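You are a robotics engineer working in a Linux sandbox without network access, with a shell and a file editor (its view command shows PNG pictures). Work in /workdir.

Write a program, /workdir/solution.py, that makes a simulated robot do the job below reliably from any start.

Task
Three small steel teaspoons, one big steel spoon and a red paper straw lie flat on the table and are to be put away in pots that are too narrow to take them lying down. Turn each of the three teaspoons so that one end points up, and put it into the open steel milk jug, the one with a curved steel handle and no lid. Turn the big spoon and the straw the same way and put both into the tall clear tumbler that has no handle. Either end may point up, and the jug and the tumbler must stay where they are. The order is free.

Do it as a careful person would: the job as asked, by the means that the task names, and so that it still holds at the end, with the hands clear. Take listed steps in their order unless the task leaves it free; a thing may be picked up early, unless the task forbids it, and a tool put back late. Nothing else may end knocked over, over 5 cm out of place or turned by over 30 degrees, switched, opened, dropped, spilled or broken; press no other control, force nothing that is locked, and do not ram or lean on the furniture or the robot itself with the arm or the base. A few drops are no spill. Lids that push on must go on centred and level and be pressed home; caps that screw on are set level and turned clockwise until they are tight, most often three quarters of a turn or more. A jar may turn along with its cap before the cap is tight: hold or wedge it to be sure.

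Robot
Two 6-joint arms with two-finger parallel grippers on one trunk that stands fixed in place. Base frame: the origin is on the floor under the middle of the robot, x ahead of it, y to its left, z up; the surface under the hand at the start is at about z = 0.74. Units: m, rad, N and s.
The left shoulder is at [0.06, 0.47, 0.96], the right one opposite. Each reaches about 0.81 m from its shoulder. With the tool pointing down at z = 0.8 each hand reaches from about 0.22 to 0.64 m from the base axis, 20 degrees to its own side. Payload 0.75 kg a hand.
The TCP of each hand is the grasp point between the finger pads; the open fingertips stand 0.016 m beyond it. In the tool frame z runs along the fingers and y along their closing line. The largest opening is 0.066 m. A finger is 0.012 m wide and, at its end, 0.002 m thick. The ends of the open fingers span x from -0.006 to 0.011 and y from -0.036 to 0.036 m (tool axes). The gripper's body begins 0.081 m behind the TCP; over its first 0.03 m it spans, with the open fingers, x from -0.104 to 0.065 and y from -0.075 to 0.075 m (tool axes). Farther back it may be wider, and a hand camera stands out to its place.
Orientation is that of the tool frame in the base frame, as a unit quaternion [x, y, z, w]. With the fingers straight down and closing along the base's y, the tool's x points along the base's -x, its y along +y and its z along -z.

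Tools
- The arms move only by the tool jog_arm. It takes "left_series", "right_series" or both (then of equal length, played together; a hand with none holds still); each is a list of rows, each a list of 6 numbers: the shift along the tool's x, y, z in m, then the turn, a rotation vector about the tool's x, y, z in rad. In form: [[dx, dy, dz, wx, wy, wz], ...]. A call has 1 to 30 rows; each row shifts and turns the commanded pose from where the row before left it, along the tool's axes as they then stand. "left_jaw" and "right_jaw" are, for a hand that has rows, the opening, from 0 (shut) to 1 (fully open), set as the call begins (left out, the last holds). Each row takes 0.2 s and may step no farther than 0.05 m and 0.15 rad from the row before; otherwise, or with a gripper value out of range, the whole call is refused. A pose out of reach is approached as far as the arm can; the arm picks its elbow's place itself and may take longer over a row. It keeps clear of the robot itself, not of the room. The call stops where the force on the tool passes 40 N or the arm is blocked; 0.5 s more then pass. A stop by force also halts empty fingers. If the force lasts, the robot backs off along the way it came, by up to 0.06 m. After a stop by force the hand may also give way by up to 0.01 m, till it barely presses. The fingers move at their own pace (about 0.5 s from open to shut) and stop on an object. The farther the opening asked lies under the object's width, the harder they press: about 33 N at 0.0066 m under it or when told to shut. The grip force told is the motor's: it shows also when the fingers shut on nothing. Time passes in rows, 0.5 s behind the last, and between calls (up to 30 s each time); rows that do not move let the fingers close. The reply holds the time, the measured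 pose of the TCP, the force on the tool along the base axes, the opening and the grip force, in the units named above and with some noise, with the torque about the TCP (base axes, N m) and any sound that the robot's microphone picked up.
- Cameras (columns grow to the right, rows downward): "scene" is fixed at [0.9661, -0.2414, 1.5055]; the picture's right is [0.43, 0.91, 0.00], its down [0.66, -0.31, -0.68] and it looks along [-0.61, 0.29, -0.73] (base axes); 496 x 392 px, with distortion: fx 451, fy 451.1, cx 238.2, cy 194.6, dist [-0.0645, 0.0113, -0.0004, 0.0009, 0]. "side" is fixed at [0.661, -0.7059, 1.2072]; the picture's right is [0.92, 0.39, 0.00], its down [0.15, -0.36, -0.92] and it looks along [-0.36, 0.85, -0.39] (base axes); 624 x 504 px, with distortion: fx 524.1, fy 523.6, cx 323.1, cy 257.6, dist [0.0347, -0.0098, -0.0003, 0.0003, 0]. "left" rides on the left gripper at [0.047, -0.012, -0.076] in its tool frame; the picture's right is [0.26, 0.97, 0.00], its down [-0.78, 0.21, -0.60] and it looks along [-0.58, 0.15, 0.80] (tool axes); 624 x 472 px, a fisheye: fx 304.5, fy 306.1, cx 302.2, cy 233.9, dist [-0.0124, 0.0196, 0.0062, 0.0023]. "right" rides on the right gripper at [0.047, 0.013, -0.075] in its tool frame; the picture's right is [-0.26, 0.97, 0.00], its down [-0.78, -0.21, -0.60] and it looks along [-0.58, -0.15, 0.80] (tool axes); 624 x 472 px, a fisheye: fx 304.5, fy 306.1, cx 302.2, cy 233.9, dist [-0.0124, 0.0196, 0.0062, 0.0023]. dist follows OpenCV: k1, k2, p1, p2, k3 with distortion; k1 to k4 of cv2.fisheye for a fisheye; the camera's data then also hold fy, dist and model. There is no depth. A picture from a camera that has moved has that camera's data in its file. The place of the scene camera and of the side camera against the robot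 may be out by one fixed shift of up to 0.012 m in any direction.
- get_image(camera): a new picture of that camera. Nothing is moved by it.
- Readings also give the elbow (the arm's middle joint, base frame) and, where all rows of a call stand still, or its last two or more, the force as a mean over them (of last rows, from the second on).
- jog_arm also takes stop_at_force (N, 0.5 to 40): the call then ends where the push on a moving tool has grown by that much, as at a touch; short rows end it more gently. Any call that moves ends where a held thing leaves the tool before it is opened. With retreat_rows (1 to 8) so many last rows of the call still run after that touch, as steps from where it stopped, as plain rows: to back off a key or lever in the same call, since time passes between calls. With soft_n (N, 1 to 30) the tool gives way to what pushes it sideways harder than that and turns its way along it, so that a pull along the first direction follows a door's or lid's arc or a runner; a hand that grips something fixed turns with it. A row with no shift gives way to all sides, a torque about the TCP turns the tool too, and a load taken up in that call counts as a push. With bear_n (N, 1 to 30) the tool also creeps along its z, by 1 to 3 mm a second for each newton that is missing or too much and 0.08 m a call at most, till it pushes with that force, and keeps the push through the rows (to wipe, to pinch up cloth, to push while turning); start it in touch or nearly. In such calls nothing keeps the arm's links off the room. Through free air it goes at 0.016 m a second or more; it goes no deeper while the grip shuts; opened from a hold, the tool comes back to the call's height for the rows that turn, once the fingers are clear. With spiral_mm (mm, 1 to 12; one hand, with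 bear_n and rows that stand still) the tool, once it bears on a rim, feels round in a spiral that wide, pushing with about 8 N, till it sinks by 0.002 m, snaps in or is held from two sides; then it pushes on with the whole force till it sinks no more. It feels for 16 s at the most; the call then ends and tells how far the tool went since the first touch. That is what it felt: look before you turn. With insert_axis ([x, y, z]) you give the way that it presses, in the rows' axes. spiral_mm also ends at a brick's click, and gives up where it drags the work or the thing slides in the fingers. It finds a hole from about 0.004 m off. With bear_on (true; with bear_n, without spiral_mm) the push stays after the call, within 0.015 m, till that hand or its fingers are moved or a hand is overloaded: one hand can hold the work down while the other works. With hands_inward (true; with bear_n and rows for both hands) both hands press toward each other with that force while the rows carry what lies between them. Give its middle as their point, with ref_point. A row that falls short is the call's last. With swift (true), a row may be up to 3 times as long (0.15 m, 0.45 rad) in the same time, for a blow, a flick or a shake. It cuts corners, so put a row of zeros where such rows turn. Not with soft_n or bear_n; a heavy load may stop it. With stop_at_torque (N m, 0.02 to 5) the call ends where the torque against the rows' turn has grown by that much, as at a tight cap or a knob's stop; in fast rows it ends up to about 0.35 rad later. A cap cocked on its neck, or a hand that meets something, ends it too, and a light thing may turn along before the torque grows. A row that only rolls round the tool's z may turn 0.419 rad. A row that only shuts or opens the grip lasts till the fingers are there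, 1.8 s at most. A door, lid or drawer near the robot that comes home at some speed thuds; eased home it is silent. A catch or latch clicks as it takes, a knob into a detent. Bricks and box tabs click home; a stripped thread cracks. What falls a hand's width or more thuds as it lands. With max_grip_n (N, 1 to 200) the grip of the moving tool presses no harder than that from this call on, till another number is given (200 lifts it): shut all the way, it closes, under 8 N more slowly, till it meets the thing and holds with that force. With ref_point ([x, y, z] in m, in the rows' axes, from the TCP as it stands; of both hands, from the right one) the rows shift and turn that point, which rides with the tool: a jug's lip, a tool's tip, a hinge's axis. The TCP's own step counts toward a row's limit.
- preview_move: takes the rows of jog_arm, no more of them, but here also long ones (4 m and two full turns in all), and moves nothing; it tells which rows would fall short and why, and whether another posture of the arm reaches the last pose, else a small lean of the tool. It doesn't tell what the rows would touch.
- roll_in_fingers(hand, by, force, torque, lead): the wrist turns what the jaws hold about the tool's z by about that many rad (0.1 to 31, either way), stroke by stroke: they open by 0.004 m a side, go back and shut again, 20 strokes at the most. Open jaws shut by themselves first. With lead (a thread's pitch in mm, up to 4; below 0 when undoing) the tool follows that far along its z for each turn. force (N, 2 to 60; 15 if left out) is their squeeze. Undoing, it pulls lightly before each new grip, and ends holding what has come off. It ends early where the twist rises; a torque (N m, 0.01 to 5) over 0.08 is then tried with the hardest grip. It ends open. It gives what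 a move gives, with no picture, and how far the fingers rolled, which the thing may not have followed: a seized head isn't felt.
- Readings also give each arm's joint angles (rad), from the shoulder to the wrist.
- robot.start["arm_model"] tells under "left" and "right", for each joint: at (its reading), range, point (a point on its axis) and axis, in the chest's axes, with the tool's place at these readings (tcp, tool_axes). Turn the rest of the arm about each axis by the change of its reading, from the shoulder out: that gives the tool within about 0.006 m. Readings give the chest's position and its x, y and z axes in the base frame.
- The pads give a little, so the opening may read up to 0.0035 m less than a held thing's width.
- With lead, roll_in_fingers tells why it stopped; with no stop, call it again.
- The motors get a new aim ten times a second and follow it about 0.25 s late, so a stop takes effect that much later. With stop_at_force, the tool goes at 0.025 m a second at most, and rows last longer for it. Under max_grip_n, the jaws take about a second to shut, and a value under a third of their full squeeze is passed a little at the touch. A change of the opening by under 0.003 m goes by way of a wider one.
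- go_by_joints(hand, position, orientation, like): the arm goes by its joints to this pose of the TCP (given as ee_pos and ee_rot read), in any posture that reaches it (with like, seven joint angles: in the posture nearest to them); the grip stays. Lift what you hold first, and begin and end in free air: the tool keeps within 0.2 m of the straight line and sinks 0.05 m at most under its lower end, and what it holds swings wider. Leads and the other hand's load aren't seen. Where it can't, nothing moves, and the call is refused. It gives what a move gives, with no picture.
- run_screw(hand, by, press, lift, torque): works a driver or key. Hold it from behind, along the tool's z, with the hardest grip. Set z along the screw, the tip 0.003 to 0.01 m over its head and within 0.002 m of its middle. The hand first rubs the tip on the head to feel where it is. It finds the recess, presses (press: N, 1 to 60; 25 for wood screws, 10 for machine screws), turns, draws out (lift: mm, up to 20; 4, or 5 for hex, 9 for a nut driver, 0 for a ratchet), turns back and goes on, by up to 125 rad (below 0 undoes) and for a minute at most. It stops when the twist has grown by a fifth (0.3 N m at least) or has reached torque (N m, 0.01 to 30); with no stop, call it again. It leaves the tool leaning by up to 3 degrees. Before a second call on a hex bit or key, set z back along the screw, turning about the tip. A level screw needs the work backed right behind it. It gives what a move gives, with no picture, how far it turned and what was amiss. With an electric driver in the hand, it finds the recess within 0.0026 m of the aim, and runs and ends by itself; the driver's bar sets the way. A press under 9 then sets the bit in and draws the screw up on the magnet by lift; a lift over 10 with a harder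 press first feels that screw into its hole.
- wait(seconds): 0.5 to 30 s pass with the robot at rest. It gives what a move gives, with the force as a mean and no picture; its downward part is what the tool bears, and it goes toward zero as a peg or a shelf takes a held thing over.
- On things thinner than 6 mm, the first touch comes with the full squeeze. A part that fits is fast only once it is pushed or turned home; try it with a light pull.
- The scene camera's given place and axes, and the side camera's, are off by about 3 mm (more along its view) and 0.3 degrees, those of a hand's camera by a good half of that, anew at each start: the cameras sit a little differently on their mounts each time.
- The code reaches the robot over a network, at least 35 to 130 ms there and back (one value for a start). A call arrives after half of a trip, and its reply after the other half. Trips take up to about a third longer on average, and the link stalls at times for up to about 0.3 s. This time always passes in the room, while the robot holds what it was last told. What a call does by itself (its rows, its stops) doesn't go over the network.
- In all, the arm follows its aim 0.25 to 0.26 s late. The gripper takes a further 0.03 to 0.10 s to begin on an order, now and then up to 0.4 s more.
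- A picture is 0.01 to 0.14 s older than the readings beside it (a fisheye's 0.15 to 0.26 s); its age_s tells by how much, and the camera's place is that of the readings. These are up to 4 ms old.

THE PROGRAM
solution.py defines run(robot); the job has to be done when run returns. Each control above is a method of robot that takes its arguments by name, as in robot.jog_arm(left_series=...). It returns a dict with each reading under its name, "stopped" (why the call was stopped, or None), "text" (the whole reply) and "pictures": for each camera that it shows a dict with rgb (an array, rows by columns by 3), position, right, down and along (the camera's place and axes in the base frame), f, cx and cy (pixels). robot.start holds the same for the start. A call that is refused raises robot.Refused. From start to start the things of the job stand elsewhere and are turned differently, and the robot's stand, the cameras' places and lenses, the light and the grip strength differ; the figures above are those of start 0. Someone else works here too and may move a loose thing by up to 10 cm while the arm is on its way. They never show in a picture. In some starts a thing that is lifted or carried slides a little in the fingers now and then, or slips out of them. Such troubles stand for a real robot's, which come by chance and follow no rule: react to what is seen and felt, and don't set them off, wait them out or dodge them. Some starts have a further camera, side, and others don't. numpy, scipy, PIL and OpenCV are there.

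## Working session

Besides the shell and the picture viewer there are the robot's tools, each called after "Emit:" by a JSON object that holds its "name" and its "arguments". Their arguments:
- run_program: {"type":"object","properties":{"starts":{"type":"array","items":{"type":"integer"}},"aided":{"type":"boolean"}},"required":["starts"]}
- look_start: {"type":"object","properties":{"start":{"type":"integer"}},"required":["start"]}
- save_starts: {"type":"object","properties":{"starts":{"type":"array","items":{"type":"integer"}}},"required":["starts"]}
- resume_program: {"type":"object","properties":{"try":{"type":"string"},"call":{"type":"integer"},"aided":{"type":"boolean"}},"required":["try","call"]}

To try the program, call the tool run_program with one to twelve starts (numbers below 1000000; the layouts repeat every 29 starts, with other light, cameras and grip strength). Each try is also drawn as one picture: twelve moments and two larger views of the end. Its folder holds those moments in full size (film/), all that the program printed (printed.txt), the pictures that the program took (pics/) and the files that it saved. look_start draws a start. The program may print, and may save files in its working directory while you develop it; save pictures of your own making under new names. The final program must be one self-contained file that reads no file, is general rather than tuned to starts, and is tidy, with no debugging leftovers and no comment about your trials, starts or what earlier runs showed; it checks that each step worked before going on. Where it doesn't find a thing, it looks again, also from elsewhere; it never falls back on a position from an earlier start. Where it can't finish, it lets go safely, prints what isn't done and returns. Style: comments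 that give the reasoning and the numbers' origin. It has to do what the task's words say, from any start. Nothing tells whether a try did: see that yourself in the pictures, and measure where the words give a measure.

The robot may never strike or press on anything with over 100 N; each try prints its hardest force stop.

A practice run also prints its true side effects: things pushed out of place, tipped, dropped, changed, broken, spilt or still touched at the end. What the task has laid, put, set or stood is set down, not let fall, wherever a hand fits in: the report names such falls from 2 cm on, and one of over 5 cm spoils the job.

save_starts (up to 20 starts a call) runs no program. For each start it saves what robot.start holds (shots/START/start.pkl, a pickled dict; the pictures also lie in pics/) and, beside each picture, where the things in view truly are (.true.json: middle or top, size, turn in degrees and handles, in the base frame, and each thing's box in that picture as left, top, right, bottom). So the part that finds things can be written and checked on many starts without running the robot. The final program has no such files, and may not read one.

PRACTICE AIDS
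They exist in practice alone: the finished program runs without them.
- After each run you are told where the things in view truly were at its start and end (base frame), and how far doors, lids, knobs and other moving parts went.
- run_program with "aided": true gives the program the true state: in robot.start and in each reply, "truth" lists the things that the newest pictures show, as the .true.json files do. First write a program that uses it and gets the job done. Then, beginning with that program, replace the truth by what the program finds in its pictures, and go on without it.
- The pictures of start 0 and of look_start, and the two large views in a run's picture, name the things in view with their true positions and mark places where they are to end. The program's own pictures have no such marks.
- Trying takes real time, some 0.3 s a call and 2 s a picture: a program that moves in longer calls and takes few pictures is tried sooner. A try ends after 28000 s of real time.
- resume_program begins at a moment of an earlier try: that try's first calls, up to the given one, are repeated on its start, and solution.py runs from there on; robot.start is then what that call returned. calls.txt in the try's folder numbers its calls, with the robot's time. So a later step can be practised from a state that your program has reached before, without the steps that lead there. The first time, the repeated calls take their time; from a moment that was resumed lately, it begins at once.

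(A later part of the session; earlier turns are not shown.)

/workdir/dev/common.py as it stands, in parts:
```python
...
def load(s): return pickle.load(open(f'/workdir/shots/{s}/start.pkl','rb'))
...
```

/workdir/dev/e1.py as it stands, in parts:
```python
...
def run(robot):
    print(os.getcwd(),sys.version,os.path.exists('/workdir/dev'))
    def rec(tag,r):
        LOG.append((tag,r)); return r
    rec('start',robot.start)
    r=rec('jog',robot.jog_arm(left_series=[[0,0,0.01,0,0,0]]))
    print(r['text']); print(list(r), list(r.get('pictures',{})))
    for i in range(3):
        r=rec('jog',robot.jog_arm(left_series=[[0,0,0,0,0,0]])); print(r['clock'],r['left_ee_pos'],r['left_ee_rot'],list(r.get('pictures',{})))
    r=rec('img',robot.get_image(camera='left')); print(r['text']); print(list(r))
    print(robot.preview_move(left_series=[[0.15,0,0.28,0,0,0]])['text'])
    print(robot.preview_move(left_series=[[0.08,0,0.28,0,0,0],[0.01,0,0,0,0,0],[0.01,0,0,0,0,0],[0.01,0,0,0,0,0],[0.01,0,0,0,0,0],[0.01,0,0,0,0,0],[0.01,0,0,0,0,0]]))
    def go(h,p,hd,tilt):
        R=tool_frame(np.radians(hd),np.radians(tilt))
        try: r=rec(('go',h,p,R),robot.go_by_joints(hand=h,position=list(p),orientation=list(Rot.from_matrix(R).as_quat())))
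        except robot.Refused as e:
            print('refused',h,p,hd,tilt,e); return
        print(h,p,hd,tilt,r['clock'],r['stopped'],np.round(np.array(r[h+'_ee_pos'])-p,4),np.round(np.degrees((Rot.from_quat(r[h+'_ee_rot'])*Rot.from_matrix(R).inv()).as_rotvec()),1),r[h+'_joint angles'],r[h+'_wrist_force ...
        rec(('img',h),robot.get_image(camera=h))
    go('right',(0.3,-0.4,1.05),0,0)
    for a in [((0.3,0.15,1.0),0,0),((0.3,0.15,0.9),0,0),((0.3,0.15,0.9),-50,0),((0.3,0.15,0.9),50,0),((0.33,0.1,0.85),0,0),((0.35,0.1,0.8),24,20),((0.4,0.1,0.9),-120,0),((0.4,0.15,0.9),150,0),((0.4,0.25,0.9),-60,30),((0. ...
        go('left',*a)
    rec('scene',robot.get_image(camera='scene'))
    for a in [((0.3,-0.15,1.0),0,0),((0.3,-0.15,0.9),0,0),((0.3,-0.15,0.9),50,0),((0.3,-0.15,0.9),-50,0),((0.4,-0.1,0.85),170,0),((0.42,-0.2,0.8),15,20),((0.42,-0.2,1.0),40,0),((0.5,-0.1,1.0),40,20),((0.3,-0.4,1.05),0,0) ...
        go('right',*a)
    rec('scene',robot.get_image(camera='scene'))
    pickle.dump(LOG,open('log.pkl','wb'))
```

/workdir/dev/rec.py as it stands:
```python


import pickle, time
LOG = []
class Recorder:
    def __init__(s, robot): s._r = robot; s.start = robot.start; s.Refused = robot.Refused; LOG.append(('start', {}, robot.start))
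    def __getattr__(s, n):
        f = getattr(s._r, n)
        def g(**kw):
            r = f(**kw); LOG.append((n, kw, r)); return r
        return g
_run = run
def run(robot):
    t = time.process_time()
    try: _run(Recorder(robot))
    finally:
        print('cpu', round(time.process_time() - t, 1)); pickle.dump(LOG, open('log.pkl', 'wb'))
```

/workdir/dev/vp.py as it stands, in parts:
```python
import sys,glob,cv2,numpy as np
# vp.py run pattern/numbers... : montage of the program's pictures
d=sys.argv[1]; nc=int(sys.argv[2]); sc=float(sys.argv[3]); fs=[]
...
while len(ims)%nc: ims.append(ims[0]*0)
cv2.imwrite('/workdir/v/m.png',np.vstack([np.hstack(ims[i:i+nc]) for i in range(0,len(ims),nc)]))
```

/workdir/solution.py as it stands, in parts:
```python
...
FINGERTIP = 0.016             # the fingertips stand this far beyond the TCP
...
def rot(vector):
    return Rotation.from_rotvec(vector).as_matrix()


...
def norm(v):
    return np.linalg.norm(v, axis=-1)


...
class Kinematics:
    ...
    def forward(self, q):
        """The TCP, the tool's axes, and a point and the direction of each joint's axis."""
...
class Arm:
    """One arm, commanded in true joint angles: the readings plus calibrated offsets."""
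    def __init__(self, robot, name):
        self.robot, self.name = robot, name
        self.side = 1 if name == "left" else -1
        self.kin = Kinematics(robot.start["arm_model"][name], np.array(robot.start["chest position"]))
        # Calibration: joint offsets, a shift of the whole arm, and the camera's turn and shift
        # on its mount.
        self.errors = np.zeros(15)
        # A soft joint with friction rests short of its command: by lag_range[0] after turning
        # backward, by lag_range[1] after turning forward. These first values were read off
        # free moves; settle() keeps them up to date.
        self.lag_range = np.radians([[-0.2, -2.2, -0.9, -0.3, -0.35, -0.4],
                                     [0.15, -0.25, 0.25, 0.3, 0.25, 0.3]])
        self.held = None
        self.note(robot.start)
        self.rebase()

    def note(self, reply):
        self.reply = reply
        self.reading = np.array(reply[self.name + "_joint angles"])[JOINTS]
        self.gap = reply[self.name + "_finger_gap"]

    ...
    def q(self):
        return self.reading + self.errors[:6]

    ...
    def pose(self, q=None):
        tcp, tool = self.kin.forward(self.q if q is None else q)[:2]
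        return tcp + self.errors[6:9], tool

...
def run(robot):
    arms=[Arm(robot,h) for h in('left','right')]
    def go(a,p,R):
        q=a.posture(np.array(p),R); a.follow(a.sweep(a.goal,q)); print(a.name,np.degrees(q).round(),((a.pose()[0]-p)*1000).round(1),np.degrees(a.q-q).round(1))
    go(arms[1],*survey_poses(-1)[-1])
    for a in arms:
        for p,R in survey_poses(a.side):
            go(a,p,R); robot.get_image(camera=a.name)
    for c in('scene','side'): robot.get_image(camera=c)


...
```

```bash
cd /workdir
cat > src/30_view.py <<'E'


# ---------------------------------------------------------------- the robot's shape

# The plate that the arms stand on, as seen in the pictures: front edge, top, half width.
PLATE_FRONT, PLATE_TOP, PLATE_HALF = 0.17, 0.833, 0.58
# Balls (x, y, z, radius; tool axes) that cover the gripper's body: the rail, the motor and wrist,
# the large housing on the -x side and the small camera on the +x side.
BODY_BALLS = np.array(
    [(x, y, -0.092, 0.017) for x in (-0.02, 0.02) for y in (-0.06, -0.03, 0.0, 0.03, 0.06)]
    + [(0.0, y, -0.072, 0.012) for y in (-0.066, 0.066)]
    + [(-0.005, 0.0, z, 0.04) for z in (-0.125, -0.16, -0.2)]
    + [(-0.093, y, -0.114, 0.025) for y in (-0.008, 0.008)]
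    + [(-0.06, 0.0, -0.122, 0.02), (0.054, -0.01, -0.084, 0.013), (0.054, 0.01, -0.084, 0.013)])
# Cross-sections of a finger from its tip back: z, least and greatest x, thickness.
FINGER_SECTIONS = np.array([(0.016, -0.005, 0.008, 0.002), (-0.012, -0.017, 0.019, 0.014),
                            (-0.044, -0.03, 0.031, 0.024), (-0.07, -0.022, 0.022, 0.027)])


def finger_balls(gap):
    """Balls along both edges of both fingers, at this opening."""
    z = np.array([0.013, 0.004, -0.008, -0.024, -0.044, -0.062])
    low, high, thick = (np.interp(-z, -FINGER_SECTIONS[:, 0], FINGER_SECTIONS[:, k]) for k in (1, 2, 3))
    radius = np.maximum(thick / 2, 0.003)
    return np.concatenate([np.column_stack([x, side * (gap + thick) / 2, z, radius])
                           for side in (1, -1) for x in (low + radius, high - radius)])


def arm_balls(arm, q, in_tool):
    """Centres and radii of the balls `in_tool`, and of the forearm and upper arm, at postures q."""
    tcp, tool, points, _ = arm.kin.forward(q)
    shoulder, elbow, wrist = (points[..., k:k + 1, :] for k in (1, 2, 4))
    share = np.linspace(0.15, 1, 6)[:, None]
    centres = np.concatenate([tcp[..., None, :] + in_tool[:, :3] @ np.swapaxes(tool, -1, -2),
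                              wrist + share * (elbow - wrist), elbow + share * (shoulder - elbow)], -2)
    return centres + arm.errors[6:9], np.r_[in_tool[:, 3], [0.04] * 12]


def hand_balls(gap):
    return np.vstack([finger_balls(gap), BODY_BALLS])


# ---------------------------------------------------------------- pictures

class View:
    """A picture, its lens, and the best known pose of its camera."""

    def __init__(self, picture, arms, carrier=None):
        self.rgb = np.asarray(picture["rgb"], np.float32)
        self.focal = np.array([picture["f"], picture.get("fy", picture["f"])])
        self.centre = np.array([picture["cx"], picture["cy"]])
        self.dist = np.array(picture.get("dist", np.zeros(5)), float)
        self.fisheye = picture.get("model") == "fisheye"
        axes = np.column_stack([picture["right"], picture["down"], picture["along"]])
        self.told = np.array(picture["position"], float), Rotation.from_matrix(axes).as_matrix()
        self.place, self.axes = self.told
        self.carrier = carrier
        self.states = [(arm, arm.reading.copy(), arm.gap) for arm in arms]
        if carrier:
            self.reading, self.gap = carrier.reading.copy(), carrier.gap
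            tcp, tool = carrier.kin.forward(self.reading)[:2]
            self.mount = tool.T @ (self.place - tcp), tool.T @ self.axes

    def correct(self, own_error):
        """Set the pose from the arm's calibration and this picture's own turn and shift."""
        place, axes = self.told
        if self.carrier:
            errors = self.carrier.errors
            tcp, tool = self.carrier.pose(self.reading + errors[:6])
            place, axes = tcp + tool @ (self.mount[0] + errors[12:]), tool @ rot(errors[9:12]) @ self.mount[1]
        self.place, self.axes = place + own_error[3:], rot(own_error[:3]) @ axes
        self.clear = None

    def lens(self, ray):
        """Pixels of directions given in the camera's axes; far outside for those out of view."""
        d = self.dist
        off_axis = np.hypot(ray[..., 0], ray[..., 1]) + 1e-12
        angle = np.arctan2(off_axis, ray[..., 2])
        if self.fisheye:
            a = np.minimum(angle, 1.6)
            bent = a * (1 + a ** 2 * (d[0] + a ** 2 * (d[1] + a ** 2 * (d[2] + a ** 2 * d[3]))))
            flat = ray[..., :2] * (bent / off_axis)[..., None]
        else:
            # Beyond 1 rad, far outside the picture, the distortion polynomial would fold back.
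            r = np.tan(np.minimum(angle, 1.0))
            x, y = ray[..., 0] * r / off_axis, ray[..., 1] * r / off_axis
            gain = 1 + r ** 2 * (d[0] + r ** 2 * (d[1] + r ** 2 * d[4]))
            flat = np.stack([x * gain + 2 * d[2] * x * y + d[3] * (r ** 2 + 2 * x * x),
                             y * gain + 2 * d[3] * x * y + d[2] * (r ** 2 + 2 * y * y)], -1)
        return flat * self.focal + self.centre

    def project(self, points):
        return self.lens((points - self.place) @ self.axes)

    def sample(self, image, points):
        """The values of an image of this view at 3D points (an array of rows of points)."""
        pixels = self.project(points).astype(np.float32)
        return cv2.remap(image, pixels[..., 0], pixels[..., 1], cv2.INTER_LINEAR)

    def unhidden(self):
        """1 where the picture shows the room, 0 where it shows the robot or the lens's dark rim."""
        if self.clear is not None:
            return self.clear
        mask = np.ones(self.rgb.shape[:2], np.uint8)
        if self.fisheye:
            rows, columns = np.indices(mask.shape)
            mask[np.hypot(columns - self.centre[0], rows - self.centre[1]) > 1.08 * self.focal[0]] = 0
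        for arm, reading, gap in self.states:
            if arm is self.carrier:
                continue
            centres, radii = arm_balls(arm, reading + arm.errors[:6], hand_balls(gap))
            sizes = 1.1 * self.focal[0] * (radii + 0.004) / norm(centres - self.place)
            for pixel, size in zip(self.project(centres), sizes):
                cv2.circle(mask, (int(pixel[0]), int(pixel[1])), int(size) + 1, 0, -1)
        if self.carrier:
            self.hide_own_fingers(mask)
        mask[:2] = mask[-2:] = mask[:, :2] = mask[:, -2:] = 0
        self.clear = mask.astype(np.float32)
        return self.clear

    def hide_own_fingers(self, mask):
        """Blank the fingers slice by slice (the fisheye bends their edges), and the rail."""
        def blank(points):
            pixels = self.lens((points - self.mount[0]) @ self.mount[1])
            cv2.fillConvexPoly(mask, cv2.convexHull(pixels.reshape(-1, 2).astype(np.int32)), 0)

        z = np.linspace(FINGERTIP, -0.07, 16)
        low, high, thick = (np.interp(-z, -FINGER_SECTIONS[:, 0], FINGER_SECTIONS[:, k]) for k in (1, 2, 3))
        for side in (1, -1):
            corners = np.stack([np.column_stack([x, side * (self.gap / 2 + y), z])
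                                for x in (low, high) for y in (0 * thick, thick)], 1)
            for k in range(len(z) - 1):
                blank(corners[k:k + 2])
        for y in np.arange(-0.08, 0.08, 0.01):
            blank(np.array([(0.012, y + dy, z) for dy in (0, 0.01) for z in (-0.065, -0.09)]))
        # The camera sits up to 2 mm off its told place, which is 6 pixels at the fingertips.
        mask[:] = cv2.erode(mask, np.ones((11, 11), np.uint8))

    def sees(self, points):
        """Whether the robot leaves the view of these points (an array of rows of points) free."""
        # Where the sight line is as high as the plate's top, it must be clear of its front edge.
        share = (PLATE_TOP - points[..., 2]) / np.maximum(self.place[2] - points[..., 2], 1e-3)
        crossing = points + share[..., None] * (self.place - points)
        behind_plate = (share > 0) & (crossing[..., 0] < PLATE_FRONT + 0.004) & (np.abs(crossing[..., 1]) < PLATE_HALF)
        return (self.sample(self.unhidden(), points) > 0.99) & ~behind_plate
E
cat > dev/off.py <<'E'
"""offline helpers: rebuild views from a log"""
import sys,glob,pickle,numpy as np,cv2,time
src=''.join(open(f).read() for f in sorted(glob.glob('/workdir/src/*.py')))
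exec(compile(src,'/tmp/all_src.py','exec')); open('/tmp/all_src.py','w').write(src)
np.set_printoptions(precision=3,suppress=True,linewidth=200)
class Fake:
    def __init__(s,start): s.start=start
def views_of(path,upto=None):
    L=pickle.load(open(path,'rb')); S=L[0][2]; arms=[Arm(Fake(S),h) for h in('left','right')]; by={a.name:a for a in arms}
    V=[]; T={}
    def add(r,n):
        for c,p in r['pictures'].items():
            v=View(p,arms,by.get(c)); v.cam=c; v.call=n; v.truth=r.get('truth'); v.correct(np.zeros(6)); V.append(v)
        for t in r.get('truth',[]): T.setdefault((t['name'],tuple(t['centre'])),t)
    add(S,0)
    for n,(c,kw,r) in enumerate(L[1:upto],1):
        if c=='get_image': add(r,n)
        elif 'left_ee_pos' in r:
            for a in arms: a.note(r)
    return arms,V,list(T.values())
def bgr(v): return np.clip(v.rgb[:,:,::-1],0,255).astype(np.uint8).copy()
def montage(ims,nc,sc=1,out='/workdir/v/m.png'):
    ims=[cv2.cvtColor(i,cv2.COLOR_GRAY2BGR) if i.ndim==2 else i for i in ims]
    H=max(i.shape[0] for i in ims);W=max(i.shape[1] for i in ims); M=np.zeros((-(-len(ims)//nc)*H,nc*W,3),np.uint8)
    for k,i in enumerate(ims): M[k//nc*H:k//nc*H+i.shape[0],k%nc*W:k%nc*W+i.shape[1]]=i
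    cv2.imwrite(out,cv2.resize(M,None,fx=sc,fy=sc,interpolation=cv2.INTER_AREA))
def label(im,t): cv2.putText(im,str(t),(5,20),0,0.6,(0,255,255),2); return im
E
python3 - <<'E'
import sys; sys.path.insert(0,'/workdir/dev')
from off import *
arms,V,T=views_of('/workdir/runs/005_start11/log.pkl')
ims=[]
for k in [4,5,6,7,8,9,10,13,15,0,18,19]:
    v=V[k]; im=bgr(v); c,_=cv2.findContours(v.unhidden().astype(np.uint8),cv2.RETR_LIST,cv2.CHAIN_APPROX_NONE); cv2.drawContours(im,c,-1,(0,255,0),1)
    for p in v.project(np.array([(PLATE_FRONT,y,PLATE_TOP) for y in np.linspace(-PLATE_HALF,PLATE_HALF,40)])): cv2.circle(im,(int(p[0]),int(p[1])),1,(0,0,255),-1)
    ims.append(label(im,f'{k} {v.cam}'))
montage(ims,4,.8)
E
```

```text
(no output)
```

View /workdir/v/m.png

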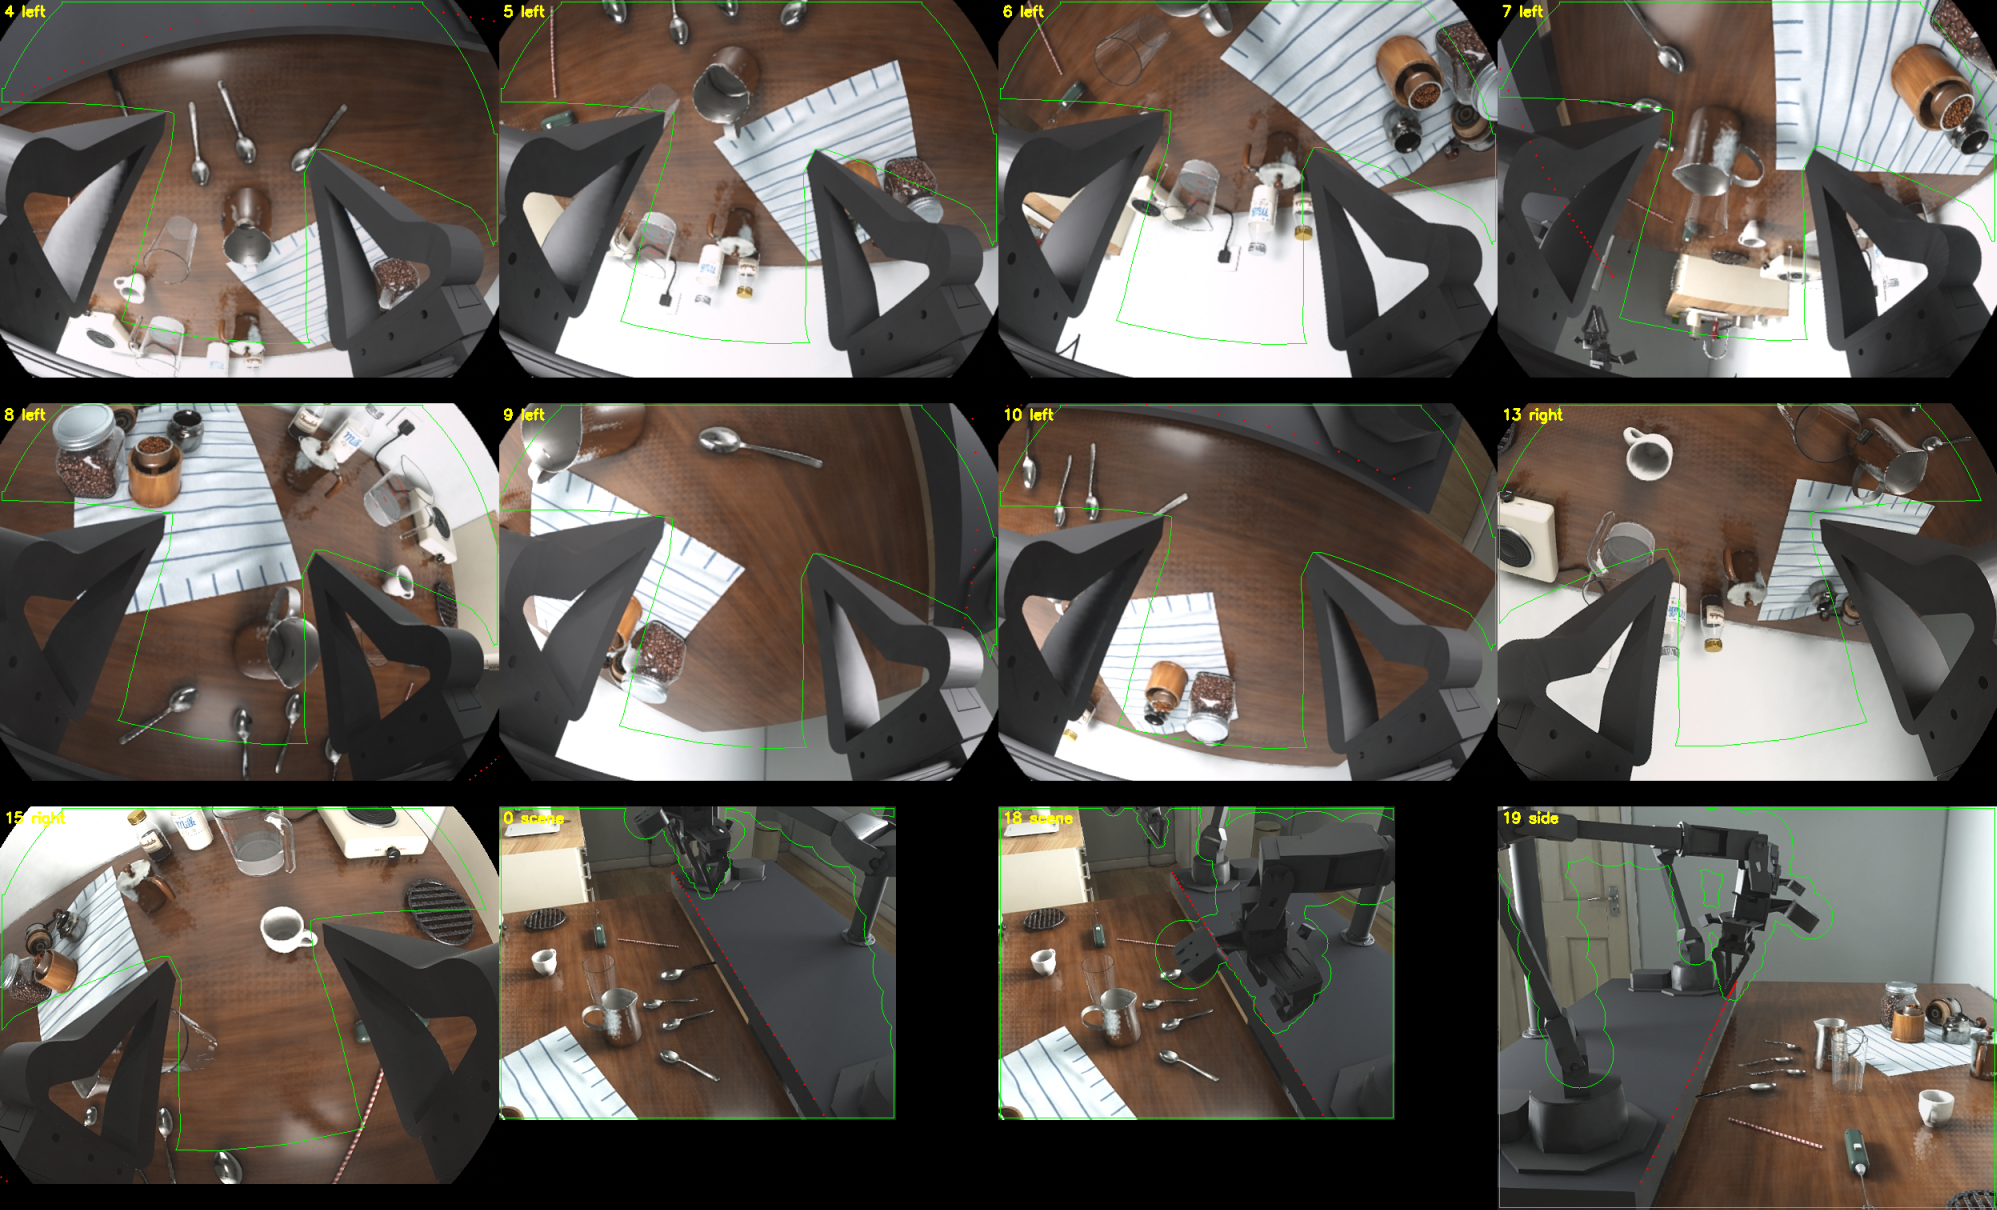

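```bash
cd /workdir; ls; ls src dev runs; cat src/10_base.py
```

```text
dev
pics
runs
shots
solution.py
src
start0
v
dev:
arm0.py
arm1.py
ba.py
common.py
e1.py
e2.py
e3.py
fit.py
kin.py
mont.py
off.py
rec.py
summ.py
t_kin.py
t_lag.py
v1.py
v2.py
vp.py

runs:
003_start0
004_start0
005_start1
005_start10
005_start11
005_start13
005_start16
005_start21
005_start22
005_start25
005_start27
005_start5
005_start6
005_start7

src:
10_base.py
20_arm.py
30_view.py
import cv2
import numpy as np
from scipy.spatial.transform import Rotation

UP = np.array([0.0, 0.0, 1.0])
TABLE = 0.74                  # height of the table top, from the robot's description
FULL_GAP = 0.066              # largest opening of the fingers
FINGERTIP = 0.016             # the fingertips stand this far beyond the TCP
JOINTS = [0, 1, 3, 4, 5, 6]   # of the seven readings, the third is a dummy


class Setback(Exception):
    """A step didn't work out; the caller makes the hands safe and looks again."""


# ---------------------------------------------------------------- geometry

def rot(vector):
    return Rotation.from_rotvec(vector).as_matrix()


def rotvec(matrix):
    return Rotation.from_matrix(matrix).as_rotvec()


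def norm(v):
    return np.linalg.norm(v, axis=-1)


def unit(v):
    v = np.asarray(v, float)
    return v / norm(v)[..., None]


def level(heading):
    """The level unit vector(s) of that heading."""
    heading = np.asarray(heading, float)
    return np.stack([np.cos(heading), np.sin(heading), 0 * heading], -1)


def heading_of(v):
    return np.arctan2(v[..., 1], v[..., 0])


def at_height(xy, z):
    xy = np.asarray(xy, float)[..., :2]
    return np.concatenate([xy, np.zeros_like(xy[..., :1]) + z], -1)


def tool_frame(heading, pitch, roll=0.0):
    """The tool's axes with its -x side toward `heading`, and its fingers swung by `pitch`
    from straight down toward that side; `roll` then leans it about the heading."""
    heading, pitch, roll = np.broadcast_arrays(heading, pitch, roll)
    ahead = level(heading)
    up = np.cos(roll)[..., None] * UP + np.sin(roll)[..., None] * np.cross(ahead, UP)
    cos, sin = np.cos(pitch)[..., None], np.sin(pitch)[..., None]
    x, z = -cos * ahead - sin * up, sin * ahead - cos * up
    return np.stack([x, np.cross(z, x), z], -1)


def hanging_frame(heading, dip):
    """The tool's axes with its -x side down and its fingers pointing toward `heading`,
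    `dip` below the level. A thing that sticks out on the -x side then hangs down."""
    return tool_frame(np.asarray(heading) + np.pi, np.asarray(dip) - np.pi / 2)


# ---------------------------------------------------------------- the arms

class Kinematics:
    """Forward and inverse kinematics of one arm, for arrays of postures or poses."""

    def __init__(self, model, chest):
        self.at = np.array(model["at"])[JOINTS]
        self.limits = np.array(model["range"])[JOINTS]
        self.axes = unit(np.array(model["axis"])[JOINTS])
        self.points = np.array(model["point"])[JOINTS] + chest
        self.tcp = np.array(model["tcp"]) + chest
        self.tool = Rotation.from_matrix(np.array(model["tool_axes"]).T).as_matrix()
        self.shoulder, elbow, wrist = self.points[[1, 2, 4]]
        self.lengths = norm(elbow - self.shoulder), norm(wrist - elbow)
        self.wrist_in_tool = self.tool.T @ (wrist - self.tcp)
        self.azimuth = heading_of(wrist - self.shoulder)
        out = level(self.azimuth)
        self.slopes = [np.arctan2(v[2], v @ out) for v in (elbow - self.shoulder, wrist - elbow)]
        forearm = self.forearm_axes(self.azimuth, self.slopes[1])
        self.signs = np.sign([self.axes[0, 2], self.axes[3] @ forearm[0],
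                              self.axes[5] @ self.tool[:, 2]])
        self.straight = forearm @ self.forward(np.r_[self.at[:3], 0, 0, 0])[1]

    @staticmethod
    def forearm_axes(azimuth, slope):
        along = level(azimuth) * np.cos(slope)[..., None] + UP * np.sin(slope)[..., None]
        across = level(azimuth + np.pi / 2)
        return np.stack([along, across, np.cross(along, across)], -2)

    def forward(self, q):
        """The TCP, the tool's axes, and a point and the direction of each joint's axis."""
        turn, shift, points, axes = np.eye(3), np.zeros(q.shape[:-1] + (3,)), [], []
        for k, (axis, point) in enumerate(zip(self.axes, self.points)):
            points.append(turn @ point + shift)
            angle = (q[..., k] - self.at[k])[..., None, None]
            cross = np.cross(np.eye(3), axis)
            turn = turn @ (np.eye(3) + np.sin(angle) * cross + (1 - np.cos(angle)) * cross @ cross)
            shift = points[-1] - turn @ point
            axes.append(turn @ axis)
        return turn @ self.tcp + shift, turn @ self.tool, np.stack(points, -2), np.stack(axes, -2)

    def inverse(self, tcp, tool):
        """The elbow-up posture with a positive wrist bend, or NaN where there is none.

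        Keeping to one branch, 12 degrees clear of the straight wrist, means that no path between
        two postures crosses the singularity, where the arm would pick its own way. The last
        12 mm of reach and 6 degrees of each range are left for corrections."""
        upper, lower = self.lengths
        reach = tcp + tool @ self.wrist_in_tool - self.shoulder
        span = np.clip(norm(reach), 0.05, upper + lower - 1e-6)
        azimuth, rise = heading_of(reach), np.arcsin(reach[..., 2] / norm(reach))
        first = rise + np.arccos((upper ** 2 + span ** 2 - lower ** 2) / (2 * upper * span))
        second = rise - np.arccos((lower ** 2 + span ** 2 - upper ** 2) / (2 * lower * span))
        m = self.forearm_axes(azimuth, second) @ tool @ self.straight.T
        q = np.stack([self.at[0] + self.signs[0] * (azimuth - self.azimuth),
                      self.at[1] + self.slopes[0] - first,
                      self.at[2] + self.slopes[1] - self.slopes[0] - second + first,
                      self.signs[1] * np.arctan2(m[..., 1, 0], -m[..., 2, 0]),
                      np.arccos(np.clip(m[..., 0, 0], -1, 1)),
                      self.signs[2] * np.arctan2(m[..., 0, 1], m[..., 0, 2])], -1)
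        spare = np.minimum(q - self.limits[:, 0], self.limits[:, 1] - q).min(-1)
        good = (span < upper + lower - 0.012) & (spare > np.radians(6)) & (q[..., 4] > np.radians(12))
        return np.where(good[..., None], q, np.nan)
```

```bash
cd /workdir; cat src/20_arm.py; cat src/30_view.py
```

```text
class Arm:
    """One arm, commanded in true joint angles: the readings plus calibrated offsets."""

    def __init__(self, robot, name):
        self.robot, self.name = robot, name
        self.side = 1 if name == "left" else -1
        self.kin = Kinematics(robot.start["arm_model"][name], np.array(robot.start["chest position"]))
        # Calibration: joint offsets, a shift of the whole arm, and the camera's turn and shift
        # on its mount.
        self.errors = np.zeros(15)
        # A soft joint with friction rests short of its command: by lag_range[0] after turning
        # backward, by lag_range[1] after turning forward. These first values were read off
        # free moves; settle() keeps them up to date.
        self.lag_range = np.radians([[-0.2, -2.2, -0.9, -0.3, -0.35, -0.4],
                                     [0.15, -0.25, 0.25, 0.3, 0.25, 0.3]])
        self.held = None
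        self.note(robot.start)
        self.rebase()

    def note(self, reply):
        self.reply = reply
        self.reading = np.array(reply[self.name + "_joint angles"])[JOINTS]
        self.gap = reply[self.name + "_finger_gap"]

    def rebase(self):
        """Take the measured pose for the commanded one, as the robot does after a stop."""
        self.aim, self.lag = self.reading.copy(), np.zeros(6)
        self.command = self.kin.forward(self.reading)[:2]

    @property
    def q(self):
        return self.reading + self.errors[:6]

    @property
    def goal(self):
        return self.aim + self.errors[:6]

    def pose(self, q=None):
        tcp, tool = self.kin.forward(self.q if q is None else q)[:2]
        return tcp + self.errors[6:9], tool

    def posture(self, tcp, tool):
        return self.kin.inverse(tcp - self.errors[6:9], tool)

    def line(self, start, tcp, tool=None, step=0.015):
        """Postures along the straight way from the posture `start` to a pose."""
        tcp0, tool0 = self.pose(start)
        turn = np.zeros(3) if tool is None else rotvec(tool @ tool0.T)
        count = int(max(norm(tcp - tcp0) / step, norm(turn) / 0.08)) + 1
        share = np.arange(1, count + 1)[:, None] / count
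        return self.posture(tcp0 + share * (tcp - tcp0), rot(share * turn) @ tool0)

    def sweep(self, start, end):
        """Postures from one to another with all joints in step, one row's worth apart."""
        fine = start + np.linspace(0, 1, 21)[:, None] * (end - start)
        tcp, tool = self.pose(fine)
        turns = norm(rotvec(tool[1:] @ tool[:-1].transpose(0, 2, 1)))
        count = int(20 * max(norm(np.diff(tcp, axis=0)).max() / 0.035, turns.max() / 0.13,
                             np.abs(end - start).max() / 20 / 0.15)) + 1
        return start + np.arange(1, count + 1)[:, None] / count * (end - start)

    def rows_to(self, command):
        """Rows that take the commanded pose to `command`, within the limits of a row."""
        (tcp0, tool0), (tcp, tool) = self.command, command
        turn = rotvec(tool0.T @ tool)
        count = int(max(norm(tcp - tcp0) / 0.048, norm(turn) / 0.145)) + 1
        self.command = command
        return [[*((tool0 @ rot(turn * k / count)).T @ (tcp - tcp0) / count), *(turn / count)]
                for k in range(count)]

    def send(self, rows, gap=None):
        for first in range(0, len(rows), 30):
            order = {self.name + "_series": [[float(v) for v in row] for row in rows[first:first + 30]]}
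            if gap is not None:
                order[self.name + "_jaw"] = min(1.0, gap / FULL_GAP)
            self.note(self.robot.jog_arm(**order))
            if self.reply["stopped"] or "as far as the arm can" in self.reply["text"]:
                self.rebase()
                raise Setback(f"the {self.name} arm stopped: {self.reply['stopped'] or 'out of reach'}")

    def follow(self, postures, gap=None):
        """Go through the postures, commanding each joint ahead by its lag."""
        if np.isnan(postures).any():
            raise Setback(f"the {self.name} arm can't reach that far")
        rows = []
        for aim in postures - self.errors[:6]:
            # The lag swings over to its other end within the first half degree of a reversal.
            self.lag = np.clip(self.lag + 4 * (aim - self.aim), *self.lag_range)
            self.aim = aim
            rows += self.rows_to(self.kin.forward(aim + self.lag)[:2])
        self.send(rows, gap)

    def settle(self, tolerance=0.002):
        """In free air, work off what the joints are still short of their aim."""
        for _ in range(3):
            if norm(self.pose()[0] - self.pose(self.goal)[0]) < tolerance:
                break
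            short = self.aim - self.reading
            for k in np.flatnonzero(np.abs(short) > np.radians(0.1)):
                end = int(short[k] > 0)
                # A joint that was already pushed this way shows the true end of its lag range.
                if abs(self.lag[k] - self.lag_range[end, k]) < 1e-6:
                    self.lag_range[end, k] += np.clip(short[k], -0.02, 0.02)
                self.lag[k] = self.lag_range[end, k]
            self.send(self.rows_to(self.kin.forward(self.aim + self.lag)[:2]))

    def set_gap(self, gap):
        self.send([[0.0] * 6] * 2, gap)


# ---------------------------------------------------------------- the robot's shape

# The plate that the arms stand on, as seen in the pictures: front edge, top, half width.
PLATE_FRONT, PLATE_TOP, PLATE_HALF = 0.17, 0.833, 0.58
# Balls (x, y, z, radius; tool axes) that cover the gripper's body: the rail, the motor and wrist,
# the large housing on the -x side and the small camera on the +x side.
BODY_BALLS = np.array(
    [(x, y, -0.092, 0.017) for x in (-0.02, 0.02) for y in (-0.06, -0.03, 0.0, 0.03, 0.06)]
    + [(0.0, y, -0.072, 0.012) for y in (-0.066, 0.066)]
    + [(-0.005, 0.0, z, 0.04) for z in (-0.125, -0.16, -0.2)]
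    + [(-0.093, y, -0.114, 0.025) for y in (-0.008, 0.008)]
    + [(-0.06, 0.0, -0.122, 0.02), (0.054, -0.01, -0.084, 0.013), (0.054, 0.01, -0.084, 0.013)])
# Cross-sections of a finger from its tip back: z, least and greatest x, thickness.
FINGER_SECTIONS = np.array([(0.016, -0.005, 0.008, 0.002), (-0.012, -0.017, 0.019, 0.014),
                            (-0.044, -0.03, 0.031, 0.024), (-0.07, -0.022, 0.022, 0.027)])


def finger_balls(gap):
    """Balls along both edges of both fingers, at this opening."""
    z = np.array([0.013, 0.004, -0.008, -0.024, -0.044, -0.062])
    low, high, thick = (np.interp(-z, -FINGER_SECTIONS[:, 0], FINGER_SECTIONS[:, k]) for k in (1, 2, 3))
    radius = np.maximum(thick / 2, 0.003)
    return np.concatenate([np.column_stack([x, side * (gap + thick) / 2, z, radius])
                           for side in (1, -1) for x in (low + radius, high - radius)])


def arm_balls(arm, q, in_tool):
    """Centres and radii of the balls `in_tool`, and of the forearm and upper arm, at postures q."""
    tcp, tool, points, _ = arm.kin.forward(q)
    shoulder, elbow, wrist = (points[..., k:k + 1, :] for k in (1, 2, 4))
    share = np.linspace(0.15, 1, 6)[:, None]
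    centres = np.concatenate([tcp[..., None, :] + in_tool[:, :3] @ np.swapaxes(tool, -1, -2),
                              wrist + share * (elbow - wrist), elbow + share * (shoulder - elbow)], -2)
    return centres + arm.errors[6:9], np.r_[in_tool[:, 3], [0.04] * 12]


def hand_balls(gap):
    return np.vstack([finger_balls(gap), BODY_BALLS])


# ---------------------------------------------------------------- pictures

class View:
    """A picture, its lens, and the best known pose of its camera."""

    def __init__(self, picture, arms, carrier=None):
        self.rgb = np.asarray(picture["rgb"], np.float32)
        self.focal = np.array([picture["f"], picture.get("fy", picture["f"])])
        self.centre = np.array([picture["cx"], picture["cy"]])
        self.dist = np.array(picture.get("dist", np.zeros(5)), float)
        self.fisheye = picture.get("model") == "fisheye"
        axes = np.column_stack([picture["right"], picture["down"], picture["along"]])
        self.told = np.array(picture["position"], float), Rotation.from_matrix(axes).as_matrix()
        self.place, self.axes = self.told
        self.carrier = carrier
        self.states = [(arm, arm.reading.copy(), arm.gap) for arm in arms]
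        if carrier:
            self.reading, self.gap = carrier.reading.copy(), carrier.gap
            tcp, tool = carrier.kin.forward(self.reading)[:2]
            self.mount = tool.T @ (self.place - tcp), tool.T @ self.axes

    def correct(self, own_error):
        """Set the pose from the arm's calibration and this picture's own turn and shift."""
        place, axes = self.told
        if self.carrier:
            errors = self.carrier.errors
            tcp, tool = self.carrier.pose(self.reading + errors[:6])
            place, axes = tcp + tool @ (self.mount[0] + errors[12:]), tool @ rot(errors[9:12]) @ self.mount[1]
        self.place, self.axes = place + own_error[3:], rot(own_error[:3]) @ axes
        self.clear = None

    def lens(self, ray):
        """Pixels of directions given in the camera's axes; far outside for those out of view."""
        d = self.dist
        off_axis = np.hypot(ray[..., 0], ray[..., 1]) + 1e-12
        angle = np.arctan2(off_axis, ray[..., 2])
        if self.fisheye:
            a = np.minimum(angle, 1.6)
            bent = a * (1 + a ** 2 * (d[0] + a ** 2 * (d[1] + a ** 2 * (d[2] + a ** 2 * d[3]))))
            flat = ray[..., :2] * (bent / off_axis)[..., None]
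        else:
            # Beyond 1 rad, far outside the picture, the distortion polynomial would fold back.
            r = np.tan(np.minimum(angle, 1.0))
            x, y = ray[..., 0] * r / off_axis, ray[..., 1] * r / off_axis
            gain = 1 + r ** 2 * (d[0] + r ** 2 * (d[1] + r ** 2 * d[4]))
            flat = np.stack([x * gain + 2 * d[2] * x * y + d[3] * (r ** 2 + 2 * x * x),
                             y * gain + 2 * d[3] * x * y + d[2] * (r ** 2 + 2 * y * y)], -1)
        return flat * self.focal + self.centre

    def project(self, points):
        return self.lens((points - self.place) @ self.axes)

    def sample(self, image, points):
        """The values of an image of this view at 3D points (an array of rows of points)."""
        pixels = self.project(points).astype(np.float32)
        return cv2.remap(image, pixels[..., 0], pixels[..., 1], cv2.INTER_LINEAR)

    def unhidden(self):
        """1 where the picture shows the room, 0 where it shows the robot or the lens's dark rim."""
        if self.clear is not None:
            return self.clear
        mask = np.ones(self.rgb.shape[:2], np.uint8)
        if self.fisheye:
            rows, columns = np.indices(mask.shape)
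            mask[np.hypot(columns - self.centre[0], rows - self.centre[1]) > 1.08 * self.focal[0]] = 0
        for arm, reading, gap in self.states:
            if arm is self.carrier:
                continue
            centres, radii = arm_balls(arm, reading + arm.errors[:6], hand_balls(gap))
            sizes = 1.1 * self.focal[0] * (radii + 0.004) / norm(centres - self.place)
            for pixel, size in zip(self.project(centres), sizes):
                cv2.circle(mask, (int(pixel[0]), int(pixel[1])), int(size) + 1, 0, -1)
        if self.carrier:
            self.hide_own_fingers(mask)
        mask[:2] = mask[-2:] = mask[:, :2] = mask[:, -2:] = 0
        self.clear = mask.astype(np.float32)
        return self.clear

    def hide_own_fingers(self, mask):
        """Blank the fingers slice by slice (the fisheye bends their edges), and the rail."""
        def blank(points):
            pixels = self.lens((points - self.mount[0]) @ self.mount[1])
            cv2.fillConvexPoly(mask, cv2.convexHull(pixels.reshape(-1, 2).astype(np.int32)), 0)

        z = np.linspace(FINGERTIP, -0.07, 16)
        low, high, thick = (np.interp(-z, -FINGER_SECTIONS[:, 0], FINGER_SECTIONS[:, k]) for k in (1, 2, 3))
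        for side in (1, -1):
            corners = np.stack([np.column_stack([x, side * (self.gap / 2 + y), z])
                                for x in (low, high) for y in (0 * thick, thick)], 1)
            for k in range(len(z) - 1):
                blank(corners[k:k + 2])
        for y in np.arange(-0.08, 0.08, 0.01):
            blank(np.array([(0.012, y + dy, z) for dy in (0, 0.01) for z in (-0.065, -0.09)]))
        # The camera sits up to 2 mm off its told place, which is 6 pixels at the fingertips.
        mask[:] = cv2.erode(mask, np.ones((11, 11), np.uint8))

    def sees(self, points):
        """Whether the robot leaves the view of these points (an array of rows of points) free."""
        # Where the sight line is as high as the plate's top, it must be clear of its front edge.
        share = (PLATE_TOP - points[..., 2]) / np.maximum(self.place[2] - points[..., 2], 1e-3)
        crossing = points + share[..., None] * (self.place - points)
        behind_plate = (share > 0) & (crossing[..., 0] < PLATE_FRONT + 0.004) & (np.abs(crossing[..., 1]) < PLATE_HALF)
        return (self.sample(self.unhidden(), points) > 0.99) & ~behind_plate
```

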